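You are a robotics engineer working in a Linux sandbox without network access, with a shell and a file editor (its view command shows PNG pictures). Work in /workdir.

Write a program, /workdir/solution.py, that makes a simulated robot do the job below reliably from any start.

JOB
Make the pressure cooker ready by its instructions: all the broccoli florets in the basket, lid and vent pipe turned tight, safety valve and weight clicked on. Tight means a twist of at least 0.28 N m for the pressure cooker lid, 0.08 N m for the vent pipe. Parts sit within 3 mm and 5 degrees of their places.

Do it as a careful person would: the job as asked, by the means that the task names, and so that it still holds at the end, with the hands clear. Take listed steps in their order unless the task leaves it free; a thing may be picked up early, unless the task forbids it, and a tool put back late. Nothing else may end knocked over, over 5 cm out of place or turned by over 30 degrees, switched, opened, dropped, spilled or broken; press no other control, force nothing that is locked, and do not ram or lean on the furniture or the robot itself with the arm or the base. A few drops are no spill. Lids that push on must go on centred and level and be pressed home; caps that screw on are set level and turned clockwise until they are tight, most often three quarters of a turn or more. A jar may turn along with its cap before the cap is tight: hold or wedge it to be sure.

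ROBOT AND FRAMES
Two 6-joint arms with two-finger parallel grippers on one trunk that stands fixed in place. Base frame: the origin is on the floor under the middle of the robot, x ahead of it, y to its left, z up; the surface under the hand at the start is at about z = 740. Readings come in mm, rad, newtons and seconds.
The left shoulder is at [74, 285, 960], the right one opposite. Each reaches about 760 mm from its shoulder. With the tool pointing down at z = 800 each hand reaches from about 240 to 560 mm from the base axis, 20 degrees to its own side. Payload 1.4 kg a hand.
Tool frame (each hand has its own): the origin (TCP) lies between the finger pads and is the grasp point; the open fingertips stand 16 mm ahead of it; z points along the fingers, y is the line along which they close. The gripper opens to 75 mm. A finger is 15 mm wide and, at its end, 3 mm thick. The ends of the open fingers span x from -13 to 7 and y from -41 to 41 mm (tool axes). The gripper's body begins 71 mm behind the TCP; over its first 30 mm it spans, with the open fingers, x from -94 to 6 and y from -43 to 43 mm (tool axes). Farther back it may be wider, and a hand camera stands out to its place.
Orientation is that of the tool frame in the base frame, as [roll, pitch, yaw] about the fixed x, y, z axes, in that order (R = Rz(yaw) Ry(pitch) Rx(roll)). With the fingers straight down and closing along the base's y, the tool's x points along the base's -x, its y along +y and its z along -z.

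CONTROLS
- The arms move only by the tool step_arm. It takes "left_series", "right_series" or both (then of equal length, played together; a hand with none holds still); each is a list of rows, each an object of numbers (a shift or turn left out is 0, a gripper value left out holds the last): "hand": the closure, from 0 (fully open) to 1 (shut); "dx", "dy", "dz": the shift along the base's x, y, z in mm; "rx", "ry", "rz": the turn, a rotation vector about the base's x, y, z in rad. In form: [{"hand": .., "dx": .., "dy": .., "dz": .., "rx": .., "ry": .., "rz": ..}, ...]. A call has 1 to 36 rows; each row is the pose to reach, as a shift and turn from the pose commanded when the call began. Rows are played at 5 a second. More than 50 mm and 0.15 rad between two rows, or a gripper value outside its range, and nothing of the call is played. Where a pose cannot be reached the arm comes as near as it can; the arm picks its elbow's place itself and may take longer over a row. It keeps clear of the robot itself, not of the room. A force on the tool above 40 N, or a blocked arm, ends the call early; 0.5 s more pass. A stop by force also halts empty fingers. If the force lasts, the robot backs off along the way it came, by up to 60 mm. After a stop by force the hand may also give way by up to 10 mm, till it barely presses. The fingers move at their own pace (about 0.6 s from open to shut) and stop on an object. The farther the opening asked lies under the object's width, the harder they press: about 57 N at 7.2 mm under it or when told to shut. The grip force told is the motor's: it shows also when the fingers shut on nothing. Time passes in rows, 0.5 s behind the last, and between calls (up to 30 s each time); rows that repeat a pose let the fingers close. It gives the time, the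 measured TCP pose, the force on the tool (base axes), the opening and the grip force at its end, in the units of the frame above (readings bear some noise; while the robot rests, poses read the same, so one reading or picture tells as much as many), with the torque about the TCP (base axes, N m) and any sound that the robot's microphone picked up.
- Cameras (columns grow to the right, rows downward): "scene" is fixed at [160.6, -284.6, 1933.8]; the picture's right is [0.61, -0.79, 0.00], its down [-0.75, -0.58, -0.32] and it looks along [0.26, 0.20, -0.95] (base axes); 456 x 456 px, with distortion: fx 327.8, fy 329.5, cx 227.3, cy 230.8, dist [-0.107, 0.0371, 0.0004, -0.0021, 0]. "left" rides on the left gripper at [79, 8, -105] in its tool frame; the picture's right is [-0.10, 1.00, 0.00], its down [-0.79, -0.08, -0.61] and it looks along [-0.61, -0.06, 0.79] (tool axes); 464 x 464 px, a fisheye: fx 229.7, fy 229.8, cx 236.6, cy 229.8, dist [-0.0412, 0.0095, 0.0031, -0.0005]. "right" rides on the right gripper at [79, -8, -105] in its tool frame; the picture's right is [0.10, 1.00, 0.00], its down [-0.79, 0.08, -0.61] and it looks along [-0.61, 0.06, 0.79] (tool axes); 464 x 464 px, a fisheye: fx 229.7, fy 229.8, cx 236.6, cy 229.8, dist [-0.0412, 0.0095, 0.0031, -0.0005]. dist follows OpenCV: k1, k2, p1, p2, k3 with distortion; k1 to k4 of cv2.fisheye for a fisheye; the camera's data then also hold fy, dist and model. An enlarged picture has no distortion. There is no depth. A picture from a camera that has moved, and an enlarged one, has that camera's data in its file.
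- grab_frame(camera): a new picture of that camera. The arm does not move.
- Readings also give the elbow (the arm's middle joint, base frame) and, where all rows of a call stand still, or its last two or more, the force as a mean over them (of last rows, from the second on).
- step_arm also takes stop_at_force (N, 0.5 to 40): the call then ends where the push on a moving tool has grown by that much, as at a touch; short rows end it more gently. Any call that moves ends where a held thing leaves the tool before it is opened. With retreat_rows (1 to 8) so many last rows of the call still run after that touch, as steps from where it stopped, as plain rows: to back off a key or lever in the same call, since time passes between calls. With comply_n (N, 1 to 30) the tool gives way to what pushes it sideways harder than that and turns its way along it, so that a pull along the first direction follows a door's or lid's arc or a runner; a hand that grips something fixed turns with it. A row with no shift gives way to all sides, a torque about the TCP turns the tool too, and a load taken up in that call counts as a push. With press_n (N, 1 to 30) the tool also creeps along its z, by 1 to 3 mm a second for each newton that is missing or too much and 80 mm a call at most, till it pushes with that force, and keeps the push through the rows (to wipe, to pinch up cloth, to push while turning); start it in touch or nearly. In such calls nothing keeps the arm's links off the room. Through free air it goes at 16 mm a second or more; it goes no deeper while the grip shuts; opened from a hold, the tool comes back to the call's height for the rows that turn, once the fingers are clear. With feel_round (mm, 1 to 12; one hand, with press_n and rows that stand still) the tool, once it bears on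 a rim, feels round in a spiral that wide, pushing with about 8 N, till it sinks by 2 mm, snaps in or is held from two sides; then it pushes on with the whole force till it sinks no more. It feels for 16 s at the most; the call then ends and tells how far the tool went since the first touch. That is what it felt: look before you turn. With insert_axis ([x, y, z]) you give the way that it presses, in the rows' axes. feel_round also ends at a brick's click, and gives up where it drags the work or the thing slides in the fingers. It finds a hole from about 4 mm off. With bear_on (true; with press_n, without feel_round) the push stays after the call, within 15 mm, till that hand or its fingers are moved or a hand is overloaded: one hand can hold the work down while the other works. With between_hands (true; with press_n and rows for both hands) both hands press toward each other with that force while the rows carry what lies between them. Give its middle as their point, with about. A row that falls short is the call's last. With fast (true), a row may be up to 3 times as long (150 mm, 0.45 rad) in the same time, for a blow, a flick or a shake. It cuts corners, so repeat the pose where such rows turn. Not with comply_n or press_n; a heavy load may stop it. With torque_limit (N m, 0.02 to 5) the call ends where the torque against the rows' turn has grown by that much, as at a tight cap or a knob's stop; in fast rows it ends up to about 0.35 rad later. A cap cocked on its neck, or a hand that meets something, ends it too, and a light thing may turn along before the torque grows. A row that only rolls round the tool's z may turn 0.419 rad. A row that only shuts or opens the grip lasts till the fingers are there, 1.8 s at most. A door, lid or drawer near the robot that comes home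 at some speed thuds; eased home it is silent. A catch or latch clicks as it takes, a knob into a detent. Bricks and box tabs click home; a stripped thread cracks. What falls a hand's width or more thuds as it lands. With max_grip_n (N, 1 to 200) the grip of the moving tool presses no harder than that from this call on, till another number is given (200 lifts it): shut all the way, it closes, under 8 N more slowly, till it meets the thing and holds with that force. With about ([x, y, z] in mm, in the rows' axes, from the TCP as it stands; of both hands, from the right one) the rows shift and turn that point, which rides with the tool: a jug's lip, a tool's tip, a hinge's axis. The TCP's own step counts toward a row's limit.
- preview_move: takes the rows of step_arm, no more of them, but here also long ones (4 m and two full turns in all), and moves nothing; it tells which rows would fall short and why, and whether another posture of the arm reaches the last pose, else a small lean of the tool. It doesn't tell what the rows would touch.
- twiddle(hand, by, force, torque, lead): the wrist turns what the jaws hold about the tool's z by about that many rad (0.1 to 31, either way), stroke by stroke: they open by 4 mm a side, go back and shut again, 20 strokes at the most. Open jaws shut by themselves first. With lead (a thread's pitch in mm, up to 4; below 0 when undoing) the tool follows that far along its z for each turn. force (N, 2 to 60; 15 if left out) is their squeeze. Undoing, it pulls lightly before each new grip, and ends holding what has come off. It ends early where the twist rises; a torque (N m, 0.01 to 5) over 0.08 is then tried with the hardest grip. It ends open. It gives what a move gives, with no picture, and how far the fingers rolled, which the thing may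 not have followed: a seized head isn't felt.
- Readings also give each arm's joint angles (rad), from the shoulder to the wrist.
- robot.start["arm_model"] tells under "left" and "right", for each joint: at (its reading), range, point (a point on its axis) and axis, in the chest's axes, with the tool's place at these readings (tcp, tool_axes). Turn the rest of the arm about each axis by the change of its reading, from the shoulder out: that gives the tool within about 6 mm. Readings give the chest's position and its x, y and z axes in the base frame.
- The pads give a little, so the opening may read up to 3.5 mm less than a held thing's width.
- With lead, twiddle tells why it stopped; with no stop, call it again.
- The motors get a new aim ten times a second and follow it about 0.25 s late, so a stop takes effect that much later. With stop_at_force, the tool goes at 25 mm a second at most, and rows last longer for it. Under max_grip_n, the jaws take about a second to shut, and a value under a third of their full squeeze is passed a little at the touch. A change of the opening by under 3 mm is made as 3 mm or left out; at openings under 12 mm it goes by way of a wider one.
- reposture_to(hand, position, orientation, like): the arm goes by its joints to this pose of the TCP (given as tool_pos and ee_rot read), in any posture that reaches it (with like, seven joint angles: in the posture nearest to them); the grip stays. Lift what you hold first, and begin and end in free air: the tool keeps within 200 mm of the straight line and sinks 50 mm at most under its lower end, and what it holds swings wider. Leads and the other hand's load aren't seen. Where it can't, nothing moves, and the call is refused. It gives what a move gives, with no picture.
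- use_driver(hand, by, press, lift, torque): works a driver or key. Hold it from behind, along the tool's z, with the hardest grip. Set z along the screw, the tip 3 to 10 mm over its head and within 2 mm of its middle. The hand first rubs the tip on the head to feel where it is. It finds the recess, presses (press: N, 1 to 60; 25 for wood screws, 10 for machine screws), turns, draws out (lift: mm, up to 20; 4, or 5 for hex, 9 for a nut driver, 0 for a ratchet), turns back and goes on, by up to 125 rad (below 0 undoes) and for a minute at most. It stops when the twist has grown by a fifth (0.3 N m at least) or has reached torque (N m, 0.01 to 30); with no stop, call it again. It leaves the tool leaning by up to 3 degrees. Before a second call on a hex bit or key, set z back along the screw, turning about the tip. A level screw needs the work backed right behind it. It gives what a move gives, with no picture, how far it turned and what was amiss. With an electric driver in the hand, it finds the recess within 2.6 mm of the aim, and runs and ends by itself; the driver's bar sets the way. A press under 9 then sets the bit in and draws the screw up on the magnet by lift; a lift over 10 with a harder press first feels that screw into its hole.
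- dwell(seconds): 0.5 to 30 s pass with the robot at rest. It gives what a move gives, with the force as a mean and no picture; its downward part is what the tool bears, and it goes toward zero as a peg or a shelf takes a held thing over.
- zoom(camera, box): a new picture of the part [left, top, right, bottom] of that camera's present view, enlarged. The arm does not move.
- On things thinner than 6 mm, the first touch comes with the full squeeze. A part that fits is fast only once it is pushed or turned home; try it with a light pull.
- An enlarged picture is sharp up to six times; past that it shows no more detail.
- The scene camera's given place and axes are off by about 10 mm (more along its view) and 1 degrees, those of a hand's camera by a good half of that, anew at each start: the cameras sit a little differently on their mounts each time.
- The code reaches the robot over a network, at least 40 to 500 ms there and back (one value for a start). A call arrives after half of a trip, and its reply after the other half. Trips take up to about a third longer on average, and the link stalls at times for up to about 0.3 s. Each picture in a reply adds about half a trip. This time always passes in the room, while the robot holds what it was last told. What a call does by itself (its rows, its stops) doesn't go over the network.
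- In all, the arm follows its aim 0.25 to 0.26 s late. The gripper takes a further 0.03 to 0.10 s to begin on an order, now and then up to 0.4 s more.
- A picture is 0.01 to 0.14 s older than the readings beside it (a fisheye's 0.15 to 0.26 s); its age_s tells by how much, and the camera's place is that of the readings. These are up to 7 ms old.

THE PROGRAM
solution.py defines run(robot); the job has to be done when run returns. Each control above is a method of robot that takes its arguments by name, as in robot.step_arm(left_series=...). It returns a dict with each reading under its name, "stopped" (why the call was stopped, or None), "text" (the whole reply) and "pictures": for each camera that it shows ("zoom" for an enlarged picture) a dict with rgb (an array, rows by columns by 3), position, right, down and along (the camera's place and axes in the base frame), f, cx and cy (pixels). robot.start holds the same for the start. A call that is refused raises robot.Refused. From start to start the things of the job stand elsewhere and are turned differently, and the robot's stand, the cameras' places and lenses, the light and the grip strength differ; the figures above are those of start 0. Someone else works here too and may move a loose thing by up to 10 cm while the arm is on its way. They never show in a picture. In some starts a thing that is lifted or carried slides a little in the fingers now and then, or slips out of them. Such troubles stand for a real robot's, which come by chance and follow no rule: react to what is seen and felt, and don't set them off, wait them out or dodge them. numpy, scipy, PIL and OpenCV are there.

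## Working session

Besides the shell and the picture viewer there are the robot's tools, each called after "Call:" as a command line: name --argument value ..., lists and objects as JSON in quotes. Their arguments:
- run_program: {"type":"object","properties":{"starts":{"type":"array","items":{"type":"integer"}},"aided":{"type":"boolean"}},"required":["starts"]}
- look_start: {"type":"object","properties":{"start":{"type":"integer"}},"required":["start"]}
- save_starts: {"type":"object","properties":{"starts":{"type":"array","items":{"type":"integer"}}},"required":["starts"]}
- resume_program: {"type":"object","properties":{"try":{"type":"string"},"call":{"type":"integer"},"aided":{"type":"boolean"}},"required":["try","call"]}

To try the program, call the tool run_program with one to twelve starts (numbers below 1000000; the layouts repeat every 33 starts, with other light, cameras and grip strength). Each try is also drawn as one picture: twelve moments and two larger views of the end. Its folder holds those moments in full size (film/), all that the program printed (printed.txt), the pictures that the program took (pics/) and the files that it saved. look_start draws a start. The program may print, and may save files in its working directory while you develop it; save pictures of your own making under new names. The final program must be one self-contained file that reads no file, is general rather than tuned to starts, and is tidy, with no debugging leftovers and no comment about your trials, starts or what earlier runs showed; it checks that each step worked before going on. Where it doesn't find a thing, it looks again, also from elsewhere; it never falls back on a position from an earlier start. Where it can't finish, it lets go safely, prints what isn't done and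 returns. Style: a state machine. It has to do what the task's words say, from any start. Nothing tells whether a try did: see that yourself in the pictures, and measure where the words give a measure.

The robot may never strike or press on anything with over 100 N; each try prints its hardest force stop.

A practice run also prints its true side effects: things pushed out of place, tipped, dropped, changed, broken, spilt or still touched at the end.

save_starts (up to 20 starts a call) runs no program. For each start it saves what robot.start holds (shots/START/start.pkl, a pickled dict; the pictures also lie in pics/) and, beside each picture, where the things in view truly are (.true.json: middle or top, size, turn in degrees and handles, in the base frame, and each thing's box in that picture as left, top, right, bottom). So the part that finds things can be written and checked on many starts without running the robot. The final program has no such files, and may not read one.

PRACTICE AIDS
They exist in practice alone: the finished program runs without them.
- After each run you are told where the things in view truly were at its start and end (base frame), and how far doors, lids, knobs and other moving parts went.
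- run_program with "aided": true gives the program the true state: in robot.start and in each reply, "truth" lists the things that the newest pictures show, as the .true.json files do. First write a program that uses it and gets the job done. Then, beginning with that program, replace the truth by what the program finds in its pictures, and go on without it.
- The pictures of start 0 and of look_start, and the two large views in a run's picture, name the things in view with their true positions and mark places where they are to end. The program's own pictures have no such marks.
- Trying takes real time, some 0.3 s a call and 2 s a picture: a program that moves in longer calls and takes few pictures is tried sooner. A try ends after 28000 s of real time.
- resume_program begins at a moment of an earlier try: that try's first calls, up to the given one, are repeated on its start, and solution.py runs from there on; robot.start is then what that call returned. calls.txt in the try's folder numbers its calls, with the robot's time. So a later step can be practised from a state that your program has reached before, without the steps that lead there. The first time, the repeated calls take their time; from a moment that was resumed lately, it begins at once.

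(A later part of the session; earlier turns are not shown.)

```bash
cd /workdir && cat dev/src/35_fit.py dev/src/40_parts.py
```

```text
# ---------------------------------------------------------------- fitting edge models to pictures

# What changes in the logarithms of red, green and blue on leaving a thing across its edge.
ANY = (0.0, 0.0, 0.0)
GREY = (1.0, 0.0, -1.0)
DARK = (0.6, 0.3, 0.0)
LIGHT = (-0.33, -0.33, -0.33)
BLUE = (0.7, 0.0, -0.7)
RED = (-0.7, 0.7, 0.0)
BRASS = (0.0, -1.0, 1.0)


def edges(points, along, outward, colour, weight=1.0):
    """Rows of point, tangent, outward direction, colour change and weight, in a thing's own frame."""
    rows = np.empty((len(points), 13))
    rows[:, :3], rows[:, 3:6], rows[:, 6:9], rows[:, 9:12], rows[:, 12] = points, along, outward, colour, weight
    return rows


def rim(radius, height, colour, count=60, weight=1.0, centre=(0.0, 0.0)):
    outward = circle(1.0, 0.0, count)
    return edges(circle(radius, height, count, centre), np.cross(UP, outward), outward, colour, weight)


def wire(middles, along, thickness, eye, colour, weight=1.0):
    """Both flanks of a round wire, as seen from the eye."""
    side = unit(np.cross(along, middles - eye))
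    return np.vstack([edges(middles + sign * thickness / 2 * side, along, sign * side, colour, weight)
                      for sign in (-1, 1)])


def hoop(radius, height, thickness, eye, colour, count=60, weight=1.0):
    along = np.cross(UP, circle(1.0, 0.0, count))
    return wire(circle(radius, height, count), along, thickness, eye, colour, weight)


def turned_body(profile, centre=(0.0, 0.0), count=48):
    return np.vstack([circle(radius, height, count, centre) for radius, height in profile])


def as_seen(points, eye, toward_point):
    """The points on a picture plane across the line of sight."""
    local = (points - eye) @ turn_onto(UP, unit(toward_point - eye))
    return (1000 * local[:, :2] / np.maximum(local[:, 2:], 1.0)).astype(np.float32)


def outline(body, eye, colour, count=48, weight=1.0):
    """The outline of a convex body, given by its corners, as seen from the eye."""
    middle = body.mean(0)
    flat = as_seen(body, eye, middle)
    order = cv2.convexHull(flat, returnPoints=False)[:, 0]
    order = np.r_[order, order[0]]
    run = np.r_[0, np.cumsum(np.linalg.norm(np.diff(flat[order], axis=0), axis=1))]
    at = np.interp((np.arange(count) + 0.5) / count * run[-1], run, np.arange(len(order)))
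    a, b = body[order[at.astype(int)]], body[order[at.astype(int) + 1]]
    points = a + (at % 1)[:, None] * (b - a)
    return edges(points, unit(b - a), unit(points - middle), colour, weight)


def creases(prism, eye):
    """The edges of an upright prism, given by its lower and then its upper corners, that face the eye."""
    low, high = np.split(prism, 2)
    facing = np.sum((low + np.roll(low, -1, 0)) * (eye - low), 1) > 0
    shown = np.r_[facing | (eye[2] > high[0, 2]), facing | (eye[2] < low[0, 2]), facing | np.roll(facing, 1)]
    a = np.repeat(np.vstack([high, low, low])[shown], 4, 0)
    b = np.repeat(np.vstack([np.roll(high, -1, 0), np.roll(low, -1, 0), high])[shown], 4, 0)
    return edges(a + np.resize([0.2, 0.4, 0.6, 0.8], (len(a), 1)) * (b - a), unit(b - a), UP, ANY)


def not_behind(rows, body, eye, margin=6.0):
    """The rows that a convex body does not cover."""
    middle = body.mean(0)
    hull = cv2.convexHull(as_seen(body, eye, middle))
    depth = [cv2.pointPolygonTest(hull, (float(x), float(y)), True) for x, y in as_seen(rows[:, :3], eye, middle)]
    return rows[np.array(depth) < -margin] if len(rows) else rows


class Probe:
    """The picture's edges near a model's edges: where they lie across them, and how each shift moves the model."""

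    def __init__(self, view, rows, frame, reach, pivot):
        points = apply(frame, rows[:, :3])
        pixels = view.project(points)
        slopes = np.stack([view.project(points + 0.1 * axis) - pixels for axis in np.eye(3)], 2) / 0.1
        along = unit(np.einsum("nij,nj->ni", slopes, rows[:, 3:6] @ frame[:3, :3].T))
        outward = np.einsum("nij,nj->ni", slopes, rows[:, 6:9] @ frame[:3, :3].T)
        normal = along[:, ::-1] * [1, -1]
        normal *= np.where(np.sum(normal * outward, 1, keepdims=True) < 0, -1, 1)
        push = np.einsum("ni,nij->nj", normal, slopes)
        self.jacobian = np.hstack([push, np.cross(points - pivot, push)])
        self.weight = rows[:, 12] * view.shows(pixels)
        self.seen = self.weight.sum() / max(rows[:, 12].sum(), 1e-6)

        offsets = np.arange(-reach - 2, reach + 3)
        across = pixels[:, None] + offsets[:, None] * normal[:, None]
        values = sum(view.sample(view.sharp, across + step * along[:, None]) for step in (-1.5, 0, 1.5)) / 3
        change = values[:, 2:] - values[:, :-2]
        signed = np.einsum("nkc,nc->nk", change, rows[:, 9:12])
        response = np.where(rows[:, 9:12].any(1)[:, None], signed, np.linalg.norm(change, axis=2) * 0.45)
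        before, middle, after = response[:, :-2], response[:, 1:-1], response[:, 2:]
        peaks = np.where((middle > before) & (middle >= after) & view.shows(across[:, 2:-2]), middle, 0)
        best = np.argsort(-peaks, 1)[:, :min(6, reach)]
        fine = 0.5 * (before - after) / np.minimum(before - 2 * middle + after, -1e-6)
        self.place = best - reach + np.clip(np.take_along_axis(fine, best, 1), -0.5, 0.5)
        height = np.maximum(np.take_along_axis(peaks, best, 1) - 0.015, 0)
        self.strength = height / (height + 0.06)

    def match(self, change, width):
        return self.strength * np.exp(-0.5 * ((self.place - (self.jacobian @ change)[:, None]) / width) ** 2)

    def scores(self, changes, width):
        grid = np.arange(-60, 61)
        table = np.max(self.strength[:, None] * np.exp(-0.5 * ((self.place[:, None] - grid[:, None]) / width) ** 2), 2)
        columns = np.clip(np.round(self.jacobian @ changes.T).astype(int) + 60, 0, 120)
        return self.weight @ np.take_along_axis(table, columns, 1) / max(self.weight.sum(), 1e-6)


class Fit:
    """A pose with the mean strength of the edges that bear it out and the share of the model in view."""

    def __init__(self, frame, score, seen):
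        self.frame, self.score, self.seen = frame, score, seen
        self.place = frame[:3, 3]


def leeway(across, up, tilt, yaw=0.01):
    """The inverse spread of a guess at a thing that stands on something."""
    return np.diag(np.array([across, across, up, tilt, tilt, yaw], float) ** -2)


def leeway_in_hand(tool, slide, swing):
    """The same for a thing between the fingers, which can slide along them and swing about their closing line."""
    axes = np.kron(np.eye(2), tool[:3, :3])
    return axes @ np.diag(np.array([slide, 1.2, slide, min(swing, 0.03), swing, 0.03], float) ** -2) @ axes.T


def fit(view, model, guess, information, search=0.0, height=0.0):
    """Fit model(eye) from a guess that has some leeway.

    search is the width in mm over which other starting points are tried; height is that of the pivot.
    """

    def probe(frame, reach):
        rows = model(apply(inverse(frame), view.eye))
        return Probe(view, rows, frame, reach, apply(frame, height * UP))

    def moved(frame, change):
        return shifted(turned(frame, turn(change[3:]), apply(frame, height * UP)), change[:3])

    def offset(frame):
        return np.r_[apply(frame, height * UP) - apply(guess, height * UP),
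                     turn_vector(frame[:3, :3] @ guess[:3, :3].T)]

    def refine(frame, widths):
        for width in widths:
            edge, change, off = probe(frame, int(3 * width) + 3), np.zeros(6), offset(frame)
            for _ in range(5):
                match = edge.match(change, width)
                mass = match.sum(1) + 1e-9
                weight = 0.3 * edge.weight * match.max(1) * mass / (mass + 0.1) / width ** 2
                wanted = np.sum(match * edge.place, 1) / mass
                normal = edge.jacobian.T * weight
                change = np.linalg.solve(normal @ edge.jacobian + information,
                                         normal @ wanted - information @ off)
            frame = moved(frame, change)
        return Fit(frame, edge.weight @ edge.match(change, 1.0).max(1) / max(edge.weight.sum(), 1e-6), edge.seen)

    def scanned(depth):
        """The best starting points at one distance from the eye."""
        frame = shifted(guess, depth * sight[:, 2])
        scale = norm(view.project(pivot + depth * sight[:, 2] + sight[:, 0]) - view.project(pivot))
        reach = int(np.clip(search * scale, 4, 45))
        steps = np.arange(-reach, reach + 1, 1.5) / scale
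        grid = np.stack(np.meshgrid(steps, steps, [0.0], indexing="ij"), -1)[:, :, 0] @ sight.T
        changes = np.concatenate([grid, 0 * grid], -1)
        edge = probe(frame, reach + 6)
        scores = edge.scores(changes.reshape(-1, 6), 1.8).reshape(grid.shape[:2]) * min(1, 3 * edge.seen)
        tops = np.argwhere(scores == ndimage.maximum_filter(scores, 5))
        return [(scores[i, j], moved(frame, changes[i, j])) for i, j in tops]

    starts = [guess]
    if search:
        pivot = apply(guess, height * UP)
        sight = turn_onto(UP, unit(pivot - view.eye))
        pixels = view.project(apply(guess, model(apply(inverse(guess), view.eye))[:, :3]))
        step = 3.0 * norm(pivot - view.eye) / np.linalg.norm(pixels - pixels.mean(0), axis=1).mean()
        count = int(np.clip(round(2 / np.sqrt(information[2, 2]) / step), 0, 7))
        found = sum((scanned(k * step) for k in range(-count, count + 1)), [])
        starts += [frame for _, frame in sorted(found, key=lambda one: -one[0])[:6]]
    rough = [refine(start, (3.0, 2.0, 1.3)) for start in starts]
    best = max(rough, key=lambda one: one.score * one.seen ** 0.25
               - 0.004 * offset(one.frame) @ information @ offset(one.frame))
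    return refine(best.frame, (1.0, 0.8))


# ---------------------------------------------------------------- the parts' shapes (origin under the middle, z up)

def finger_edges(opening):
    corners = np.array([(6.6, 0.0, 16.9), (8.1, 1.7, 14.0), (8.7, 6.4, -13.4), (9.5, 21.8, -51.7),
                        (-4.6, 0.0, 16.7), (-19.2, 0.0, 0.0), (-34.0, 0.1, -17.6)])
    rows = []
    for side in (-1, 1):
        points = (corners + [0, opening / 2, 0]) * [1, side, 1]
        for a, b, count, weight, outward in ((0, 1, 4, 3, UP), (1, 2, 14, 1, (0, side, 0)), (2, 3, 24, 1, (0, side, 0)),
                                             (0, 4, 4, 1, (0, -side, 0)), (4, 5, 8, 1, (0, -side, 0)),
                                             (5, 6, 10, 1, (0, -side, 0))):
            share = (np.arange(count)[:, None] + 0.5) / count
            rows.append(edges(points[a] + share * (points[b] - points[a]), unit(points[b] - points[a]), outward,
                              (0.8, 0.2, -0.3), weight))
    return np.vstack(rows)


def rounded(radius, low, high, edge):
    """The profile of a cylinder whose upper edge is rounded."""
    return [(radius, low), (radius, high - edge), (radius - 0.29 * edge, high - 0.29 * edge), (radius - edge, high)]


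VALVE_CAP = turned_body([(7.5, 6.7), (8.5, 7.2)] + rounded(9, 8.2, 20, 1.9))
VALVE_STEM = turned_body([(4.2, 0), (5.1, 1), (5.1, 7)], count=24)
PIPE_NUT = turned_body([(9.81, 0), (9.81, 12)], count=6)
PIPE_TUBE = turned_body([(4.45, 12), (4.45, 32)], count=32)
WEIGHT_CAP = turned_body([(15, 18), (15, 20)])
WEIGHT_KNOB = turned_body(rounded(9, 25, 33, 2))
WEIGHT_BODY = turned_body([(14.5, 0), (15, 0.5), (15, 18)])
STUD, SOCKET = np.array([52.4, 0.0, 35.3]), np.array([-52.4, 0.0, 34.5])
STUD_BODY = turned_body([(4, -9.5), (4, -1), (3, 0)])
SOCKET_BODY = turned_body([(11.5, -9.5), (11.5, -0.5), (11, 0)])
LID_DOME = turned_body([(97.2, 14), (72, 25)], count=90)
LID_KNOB = turned_body([(22, 37.5), (22, 56), (20.5, 57.5)])
BASKET_KNOB = turned_body([(9, 56), (9, 73)], count=24)


def valve_edges(eye):
    return np.vstack([not_behind(outline(VALVE_CAP, eye, RED), VALVE_STEM, eye, 0),
                      not_behind(outline(VALVE_STEM, eye, RED, 28), VALVE_CAP, eye, 2)])


def seated_valve_edges(eye):
    return outline(VALVE_CAP, eye, RED)


def pipe_edges(eye):
    nut = np.vstack([outline(PIPE_NUT, eye, BRASS, weight=0.5), creases(PIPE_NUT, eye)])
    rows = [not_behind(nut, PIPE_TUBE, eye), not_behind(outline(PIPE_TUBE, eye, BRASS, 40, 0.5), PIPE_NUT, eye)]
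    if unit(eye - 32 * UP)[2] > 0.25:
        rows += [rim(4.45, 32, ANY, 24), rim(1.45, 32, DARK, 12, 2.0)]
    return np.vstack(rows)


def weight_edges(eye):
    return np.vstack([not_behind(outline(WEIGHT_CAP, eye, ANY), WEIGHT_KNOB, eye),
                      not_behind(outline(WEIGHT_KNOB, eye, ANY, 40), WEIGHT_CAP, eye, 0),
                      not_behind(outline(WEIGHT_BODY, eye, ANY, weight=0.5), WEIGHT_CAP, eye),
                      outline(WEIGHT_KNOB, eye, ANY, 32, 0.5)])


def lid_edges(eye):
    return np.vstack([not_behind(rim(97.2, 14, GREY, 90), LID_KNOB, eye), rim(21, 55, ANY, 30)])


def far_lid_edges(eye):
    return np.vstack([not_behind(outline(LID_DOME, eye, GREY, 90), LID_KNOB, eye), outline(LID_KNOB, eye, DARK)])


def stud_edges(eye):
    return np.vstack([outline(STUD_BODY, eye, ANY, 40), rim(3, 0, ANY, 24)])


def socket_edges(eye):
    return np.vstack([outline(SOCKET_BODY, eye, ANY), rim(7, 0, ANY, 30), rim(5.4, -1.7, (0.3, 0.3, 0.3), 30)])


def pot_edges(eye):
    return np.vstack([rim(92, 113.5, GREY), rim(77, 110, ANY)])


def trivet_edges(eye):
    return np.vstack([hoop(70.5, 23, 4, eye, ANY), rim(11, 25, ANY, 16)])


def seated_trivet_edges(eye):
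    return np.vstack([hoop(70, 23, 4, eye, LIGHT), rim(10, 25, ANY, 16)])


def basket_edges(eye):
    return np.vstack([rim(73, 40, GREY), rim(70, 40, ANY)])


def seated_basket_edges(eye):
    return np.vstack([rim(72.4, 40, LIGHT), outline(BASKET_KNOB, eye, DARK, 16)])


def ring_edges(eye):
    rows = hoop(83.6, 4.5, 5, eye, BLUE)
    outward = unit(rows[:, :3] * [1, 1, 0])
    rows[:, :3] += 1.5 * np.sign(np.sum(rows[:, 6:9] * outward, 1, keepdims=True)) * outward + 2 * np.sign(rows[:, 8:9]) * UP
    return rows
```

```bash
cd /workdir && cat dev/src/45_things.py
```

```text
# ---------------------------------------------------------------- the things and how each is seen and held

SOLID = -1000.0
STEEL, WOOD, RUBBER = (-0.9, -0.24), (-0.3, 1.0), (-3.0, -0.75)
ALL_ROUND = rad(np.arange(0, 360, 10))
LYING = turn([0, np.pi / 2, 0]) @ turn([0, 0, np.pi / 6])


def grip(point, depth, lean, yaw=0.0):
    """The tool's pose when it pinches the point that far ahead of the TCP. Leaning forward raises its heel."""
    axes = tool_axes(rad(yaw), rad(lean))
    return pose(point - depth * axes[:, 2], axes)


def is_lying(frame):
    return tilt_of(frame) > rad(45)


class Thing:
    """A part, and where it was last seen. Its frame has the origin under its middle and z up.

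    posts are upright tubes (x, y, inner and outer radius, top) that stand for it in planning.
    Its edges are fitted about the point at the pivot's height. The fingers open to "opening" to take it and to
    "release" to let go, and read a "width" while they hold it.
    """
    name, radius, top, pivot = "", 0.0, 0.0, 0.0
    width, opening, release, squeeze = (0.0, 0.0), FULL_OPENING, FULL_OPENING, 60.0
    leans, speed = (0, 10, -10, 20, -20, 30, -30, 38, 45), 50.0
    symmetry = ALL_ROUND
    small, flank, bands, edges, seated_edges = False, None, None, None, None
    least_score, tilting, swinging = 0.4, 0.02, 0.06

    def __init__(self):
        self.frame, self.level, self.mark, self.fitted = None, TABLE, object(), False
        self.wound, self.clicked = 0.0, False

    @property
    def place(self):
        return self.frame[:3, 3]

    @property
    def middle(self):
        return apply(self.frame, self.pivot * UP)

    @property
    def plumb(self):
        """Its frame, set upright about its middle unless it lies on its side."""
        if is_lying(self.frame):
            return self.frame
        return turned(self.frame, turn_onto(self.frame[:3, 2], UP), self.middle)

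    @property
    def bottom(self):
        """The height of what it rests on."""
        return self.place[2] - (self.flank if self.flank and is_lying(self.frame) else 0)

    def posts(self):
        return [(0, 0, SOLID, self.radius, self.top)]

    def obstacles(self):
        if is_lying(self.frame):
            return np.array([[*apply(self.frame, self.top / 2 * UP)[:2], SOLID, np.hypot(self.radius, self.top / 2),
                              self.level + 2 * self.radius]])
        posts = np.array(self.posts(), float)
        posts[:, :2] = apply(self.frame, posts[:, :3] * [1, 1, 0])[:, :2]
        posts[:, 4] += self.place[2]
        return posts

    def balls(self):
        """Balls in the thing's frame that stand for it while it is carried."""
        if self.small:
            return np.array([[0, 0, self.top / 2, max(self.radius, self.top / 2), 0]])
        middles = np.vstack([circle(self.radius - 5, 5, 24), circle(self.radius / 2, 5, 8)])
        return np.column_stack([middles, np.tile([5.0, 0.0], (len(middles), 1))])

    def hull(self, margin=0.0):
        return apply(self.frame, turned_body([(self.radius + margin, 0), (self.radius + margin, self.top)], count=16))

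    def solids(self):
        """Convex bodies that cover what the thing hides."""
        return [self.hull(2.0)]

    def grips(self):
        """Grips in the thing's frame, what speaks against each, and what against using it to put the thing in place."""
        return [(self.grip(lean), 0.0, self.unfitness(lean)) for lean in self.leans]

    def unfitness(self, lean):
        return 0.0

    def stances(self, frame):
        """The frames that a thing in this frame might as well have."""
        if is_lying(frame):
            return spun(frame, np.arctan2(frame[2, 1], frame[2, 0]) + np.array([0, np.pi]))
        return spun(frame, self.symmetry)

    def motion_since(self, before):
        """How the thing has moved from that frame. A round thing's turn about its own axis does not count."""
        frame = self.frame
        if self.symmetry is ALL_ROUND:
            frame = pose(self.place, levelled(before, frame[:3, 2])[:3, :3])
        return frame @ inverse(before)

    def lying_frames(self, spot, count):
        """Frames of the thing on its side, with its middle over the spot."""
        return [pose(spot + self.flank * UP - self.top / 2 * toward(yaw), turn(yaw * UP) @ LYING)
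                for yaw in np.arange(count) * 2 * np.pi / count]

    def rests(self, spot):
        """The frames in which the thing may be set down on a spot."""
        if self.flank and is_lying(self.frame):
            return [spot] + self.lying_frames(spot[:3, 3], 8)
        return spun(spot, np.arange(0, 2 * np.pi / len(self.symmetry) - 0.01, rad(40)))

    def find_turn(self, views, frame):
        return frame

    def measure(self, view, spread, seated=False):
        """The thing's frame by that picture, if it is within about that spread of where it was."""
        freedom = leeway(spread, min(spread / 2, 3 + spread / 4), min(self.tilting, 0.02) if seated else self.tilting)
        found = fit(view, seated and self.seated_edges or self.edges, self.plumb, freedom, spread, self.pivot)
        if found.score > self.least_score + 0.8 * max(0.3 - found.seen, 0) and found.seen > 0.18:
            return found.frame


def turn_by_contrast(views, frame, angles, inside, outside, colour):
    """The frame turned to where the points inside differ most from those outside in that colour."""
    frames, gains = spun(frame, angles), np.zeros(len(angles))
    for view in views:
        pixels = [view.project(np.array([apply(one, points) for one in frames])) for points in (inside, outside)]
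        change = np.sum((view.sample(view.sharp, pixels[1]) - view.sample(view.sharp, pixels[0])) * colour, -1)
        gains += np.mean(np.clip(change, -0.3, 1.0) * view.shows(pixels[0]) * view.shows(pixels[1]), 1)
    return frames[np.argmax(ndimage.gaussian_filter1d(gains, 2, mode="wrap"))]


class Pot(Thing):
    name, radius, top, pivot = "pot", 92.0, 114.0, 112.0
    width, opening, release = (11.0, 24.0), 42.0, 42.0
    tilting = 0.01
    bands = [(55, 112, *STEEL)]
    edges = staticmethod(pot_edges)

    def posts(self):
        return [(0, 0, 77, 92, 114)] + [(x, y, SOLID, 16, 87) for x in (-107, 107) for y in (-11, 11)]

    def hull(self, margin=0.0):
        handles = [(x, y, z) for x in (-124 - margin, 124 + margin) for y in (-26, 26) for z in (68, 88)]
        return np.vstack([super().hull(margin), apply(self.frame, handles)])

    def grips(self):
        brim = np.array([0, 84.5, 109])
        return [(turned(grip(brim, 2, lean, yaw), turn([rad(-skew), 0, 0]), brim), skew / 5, 0.0)
                for lean in (0, 15, 30) for yaw in (0, 180) for skew in (0, 10, 20, 30, 38)]

    def find_turn(self, views, frame):
        inside = np.array([(x, y, 80) for x in (-114, -104, 104, 114) for y in (-20, -10, 0, 10, 20)], float)
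        outside = inside @ turn(rad(45) * UP)
        return turn_by_contrast(views, frame, rad(np.arange(-90, 90, 3)), inside, outside, np.add(GREY, DARK))


class Trivet(Thing):
    name, radius, top, pivot = "trivet", 73.0, 25.0, 23.0
    width, opening, release = (0.8, 6.5), 20.0, 14.0
    symmetry = rad([0, 120, 240])
    bands = [(45, 23, *WOOD), (85, 23, *WOOD), (70.5, 23, -0.75, 0.2)]
    edges, seated_edges = staticmethod(trivet_edges), staticmethod(seated_trivet_edges)

    def posts(self):
        return [(0, 0, SOLID, 11, 25), (0, 0, 68, 73, 25)]

    def solids(self):
        return []

    def grips(self):
        inward = [(grip([-26, 0, 21], 7, lean), 0.0, 0.0 if 0 < lean < 20 else np.inf)
                  for lean in (10, 16, 4, 25, 35, 45, -15)]
        return inward + [(grip([-40, 0, 21], 7, lean, 180), 2.0, np.inf) for lean in (0, 15, 30, 45)]

    def find_turn(self, views, frame):
        spokes = spun(np.eye(4), self.symmetry)
        inside, outside = (np.vstack([apply(spoke, [(-out, side, 24) for out in range(18, 62, 4) for side in sides])
                                      for spoke in spokes]) for sides in ((0, 0), (-7, 7)))
        return turn_by_contrast(views, frame, rad(np.arange(-60, 60, 1.0)), inside, outside, GREY)

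    def measure(self, view, spread, seated=False):
        frame = super().measure(view, spread, seated)
        return frame if frame is None else self.find_turn([view], frame)


class Basket(Thing):
    name, radius, top, pivot = "basket", 73.0, 74.0, 40.0
    width, opening, release = (13.0, 22.0), 42.0, 32.0
    bands = [(50, 40, *STEEL), (85, 40, *WOOD)]
    edges, seated_edges = staticmethod(basket_edges), staticmethod(seated_basket_edges)

    def posts(self):
        return [(0, 0, SOLID, 10, 74), (0, 0, 66, 73, 40)]

    def grip(self, lean):
        return grip([0, 0, 65], 5, lean)

    def solids(self):
        return [apply(self.frame, turned_body(profile, count=24)) for profile in ([(75, 0), (75, 41)], [(11, 40), (11, 76)])]


class Ring(Thing):
    name, radius, top, pivot = "ring", 87.0, 9.0, 4.5
    width, opening, release, squeeze = (3.0, 12.0), 26.0, 17.0, 25.0
    tilting = 0.06
    bands = [(83.5, 4.5, *RUBBER)]
    edges = staticmethod(ring_edges)

    def posts(self):
        return [(0, 0, 80, 87, 9)]

    def solids(self):
        hoops = np.stack([apply(self.frame, circle(radius, height, 36)) for radius in (78, 89) for height in (-1, 10)], 1)
        return np.concatenate([hoops, np.roll(hoops, 1, 0)], 1)

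    def grips(self):
        return [(grip([0, 83.5, 4.5], 13.5 + lean / 15, lean, yaw), lean / 8, 0.0)
                for lean in (0, 15, 30) for yaw in (0, 180)]


class Lid(Thing):
    name, radius, top, pivot = "lid", 98.0, 58.0, 14.0
    width, opening, release = (36.0, 49.0), 66.0, 60.0
    leans = (0, 10, -10, 20, 30, 38, 45, 52)
    bands = [(60, 24, *STEEL), (110, 14, *WOOD)]
    edges = staticmethod(lid_edges)

    def posts(self):
        return [(0, 0, SOLID, 23, 58), (0, 0, SOLID, 76, 25), (0, 0, SOLID, 98, 16)]

    def solids(self):
        return [apply(self.frame, turned_body([(radius + 2, 0), (radius + 2, top + 1)], count=24))
                for _, _, _, radius, top in self.posts()]

    def grip(self, lean):
        return grip([0, 0, 47], 3, lean)

    def unfitness(self, lean):
        """A hand that leans far sees little of the pot past the lid."""
        return 25.0 * (lean > 30)

    def find_turn(self, views, frame):
        """By the socket's dark hole or the red valve in it, and by the brass pipe on the stud."""
        marks = ((SOCKET, 34.5, 2.5, 8.5), (SOCKET, 46, 4, 17), (STUD, 36, 5, 16))
        inside = np.vstack([circle(radius, height, 12, centre) for centre, height, radius, _ in marks])
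        outside = np.vstack([circle(radius, height, 12, centre) for centre, height, _, radius in marks])
        colours = np.repeat([(0.45, 0.35, 0), (-1.2, 1.7, -0.5), (0, -1.5, 1.5)], 12, 0)
        return turn_by_contrast(views, frame, rad(np.arange(0, 360, 1.0)), inside, outside, colours)


class FarLid(Lid):
    """The lid where it can only be dragged: the hand lies low and the fingertips just get round knob, socket or stud."""
    width, opening, release, speed = (4.0, 49.0), 70.0, 70.0, 30.0
    symmetry = [0.0]
    edges = staticmethod(far_lid_edges)

    def grips(self):
        return ([(grip([0, 0, 50], depth, lean, yaw), depth / 4, np.inf)
                 for lean in (50, 55, 59, 62, 65) for depth in (6, 11, 15) for yaw in range(0, 360, 10)]
                + [(grip([boss[0], 0, 33], 14, lean, facing + yaw), 8 + abs(yaw) / 10, np.inf)
                   for boss, facing in ((SOCKET, 0), (STUD, 180)) for lean in (50, 54, 57) for yaw in range(-40, 41, 10)])


class FarthestLid(FarLid):
    """The lid beyond even that reach. The hand lies on its side and nips the knob, clear of socket and stud."""
    width, opening, release, speed = (16.0, 33.0), 36.0, 38.0, 20.0

    def grips(self):
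        grips = []
        for lean, side, yaw, half in itertools.product((70, 75), (-1, 1), range(30, 126, 5), (0, 180)):
            axes = tool_axes(rad(90 * side), rad(lean), 0.0)
            tool = pose([-13.5, 0, 30.5] + axes @ [0, np.sign(axes[2, 1]) * self.opening / 2, -FINGERTIP], axes)
            drawback = (75 - lean) / 2 + max(abs(yaw - 78) - 35, 0) / 4
            grips.append((spun(np.eye(4), [rad(half - side * yaw)])[0] @ tool, drawback, np.inf))
        return grips


class Floret(Thing):
    """It lies on its side, with the origin under its head and x pointing away from its stem."""
    name, radius, top, pivot, small = "floret", 30.0, 41.0, 21.0, True
    width, opening, release, squeeze = (24.0, 58.0), 68.0, 58.0, 12.0
    symmetry = [0.0]
    area = (500, 3200)

    @staticmethod
    def coloured(tint):
        return (tint[..., 0] < -0.36) & (tint[..., 1] > 0.1)

    def posts(self):
        return [(0, 0, SOLID, 14, 41), (0, 12, SOLID, 12, 35), (0, -12, SOLID, 12, 35), (-26, 0, SOLID, 11, 28)]

    def measure(self, view, spread):
        """The head may hide the stem from the side, so a floret that has not moved keeps its heading."""
        patches = blobs(view, self, self.level + self.pivot)
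        place, pixels = min(patches, key=lambda one: flat_distance(one[0], self.place), default=(None, None))
        if place is not None and flat_distance(place, self.place) < 2 * spread + 10:
            light = view.sharp[pixels[:, 1].astype(int), pixels[:, 0].astype(int), 1]
            stem = light > np.mean(np.percentile(light, [30, 95]))
            points = view.on_level(pixels, self.level + self.pivot)
            head = points[~stem].mean(0)
            at_rest = self.fitted and flat_distance(head, self.place) < 14
            ahead = self.frame[:3, 0] if at_rest else head - points[stem].mean(0)
            return pose([*head[:2], self.level], turn(heading(ahead) * UP))

    def grips(self):
        yaws = (0, 20, -20, 40, -40, 65, -65, 90, -90, 120, -120, 155, -155, 180)
        return [(grip([-9 * np.sin(rad(yaw)) ** 2, 0, 20], 7, lean, yaw), 14 * abs(np.sin(rad(yaw))) ** 1.5, 0.0)
                for lean in (0, 12, -12, 25, 40) for yaw in yaws]


class Fitting(Thing):
    """A small part that goes onto the lid upright, and may be found lying on its flank."""
    small, twists = True, [0.0]
    leans = (0, 15, -15, 30, 40, 45, 50, 55, -35, -40, -45, -50, 75, -75, 90, -90)

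    def unfitness(self, lean):
        return np.inf if lean else 0.0

    def measure(self, view, spread):
        guesses = spun(raised(self.plumb, (self.level - self.bottom) / 2), self.twists)
        if not self.fitted:
            patches = [place for place, _ in blobs(view, self, self.level + self.flank)]
            spot = np.r_[min(patches, key=lambda one: flat_distance(one, self.place), default=self.place)[:2], self.level]
            guesses, spread = [pose(spot), pose(spot, turn(rad(30) * UP))] + self.lying_frames(spot, 12), 7
        fits = [fit(view, self.edges, guess, leeway(spread, 3 + spread / 10, 0.025, 0.2), spread, self.pivot) for guess in guesses]
        found = max(fits, key=lambda one: one.score)
        if found.score > self.least_score and found.seen > 0.3:
            return found.frame


class Valve(Fitting):
    name, radius, top, pivot, flank = "safety valve", 9.0, 20.0, 14.0, 9.0
    width, opening, release = (14.0, 20.5), 38.0, 30.0
    area, swinging = (170, 700), 0.005
    depth, least_depth = 4.5, 0.8
    edges, seated_edges = staticmethod(valve_edges), staticmethod(seated_valve_edges)

    @staticmethod
    def coloured(tint):
        return tint[..., 0] > 0.42

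    def grip(self, lean):
        return grip([0, 0, 14], 11.5 + abs(lean) / 50, lean)


class Weight(Fitting):
    name, radius, top, pivot, flank = "weight", 15.0, 33.0, 22.0, 15.0
    width, opening, release = (26.0, 32.5), 50.0, 42.0
    area, depth, least_depth = (330, 1500), 13.0, 6.5
    edges = staticmethod(weight_edges)

    @staticmethod
    def coloured(tint):
        warmth = tint[..., 0] + tint[..., 1]
        return (warmth < -0.15) & (warmth + 0.4 * tint[..., 2] < -0.42) & (tint[..., 2] < -0.25) & (tint[..., 0] > -0.4)

    def grip(self, lean):
        return grip([0, 0, 13], 8, lean)


class Pipe(Fitting):
    name, radius, top, pivot, flank = "vent pipe", 10.0, 32.0, 12.0, 8.5
    width, opening, release = (5.0, 21.0), 32.0, 24.0
    area, twists, least_score = (130, 800), rad([0, 20, -20]), 0.33
    depth, least_depth = 5.3, 2.6
    edges = staticmethod(pipe_edges)

    @staticmethod
    def coloured(tint):
        return (tint[..., 1] > 0.31) & (np.abs(tint[..., 0]) < 0.25)

    def grip(self, lean):
        return grip([0, 0, 24], max(8 + abs(lean) / 20, 11 - abs(lean) / 10), lean)
```

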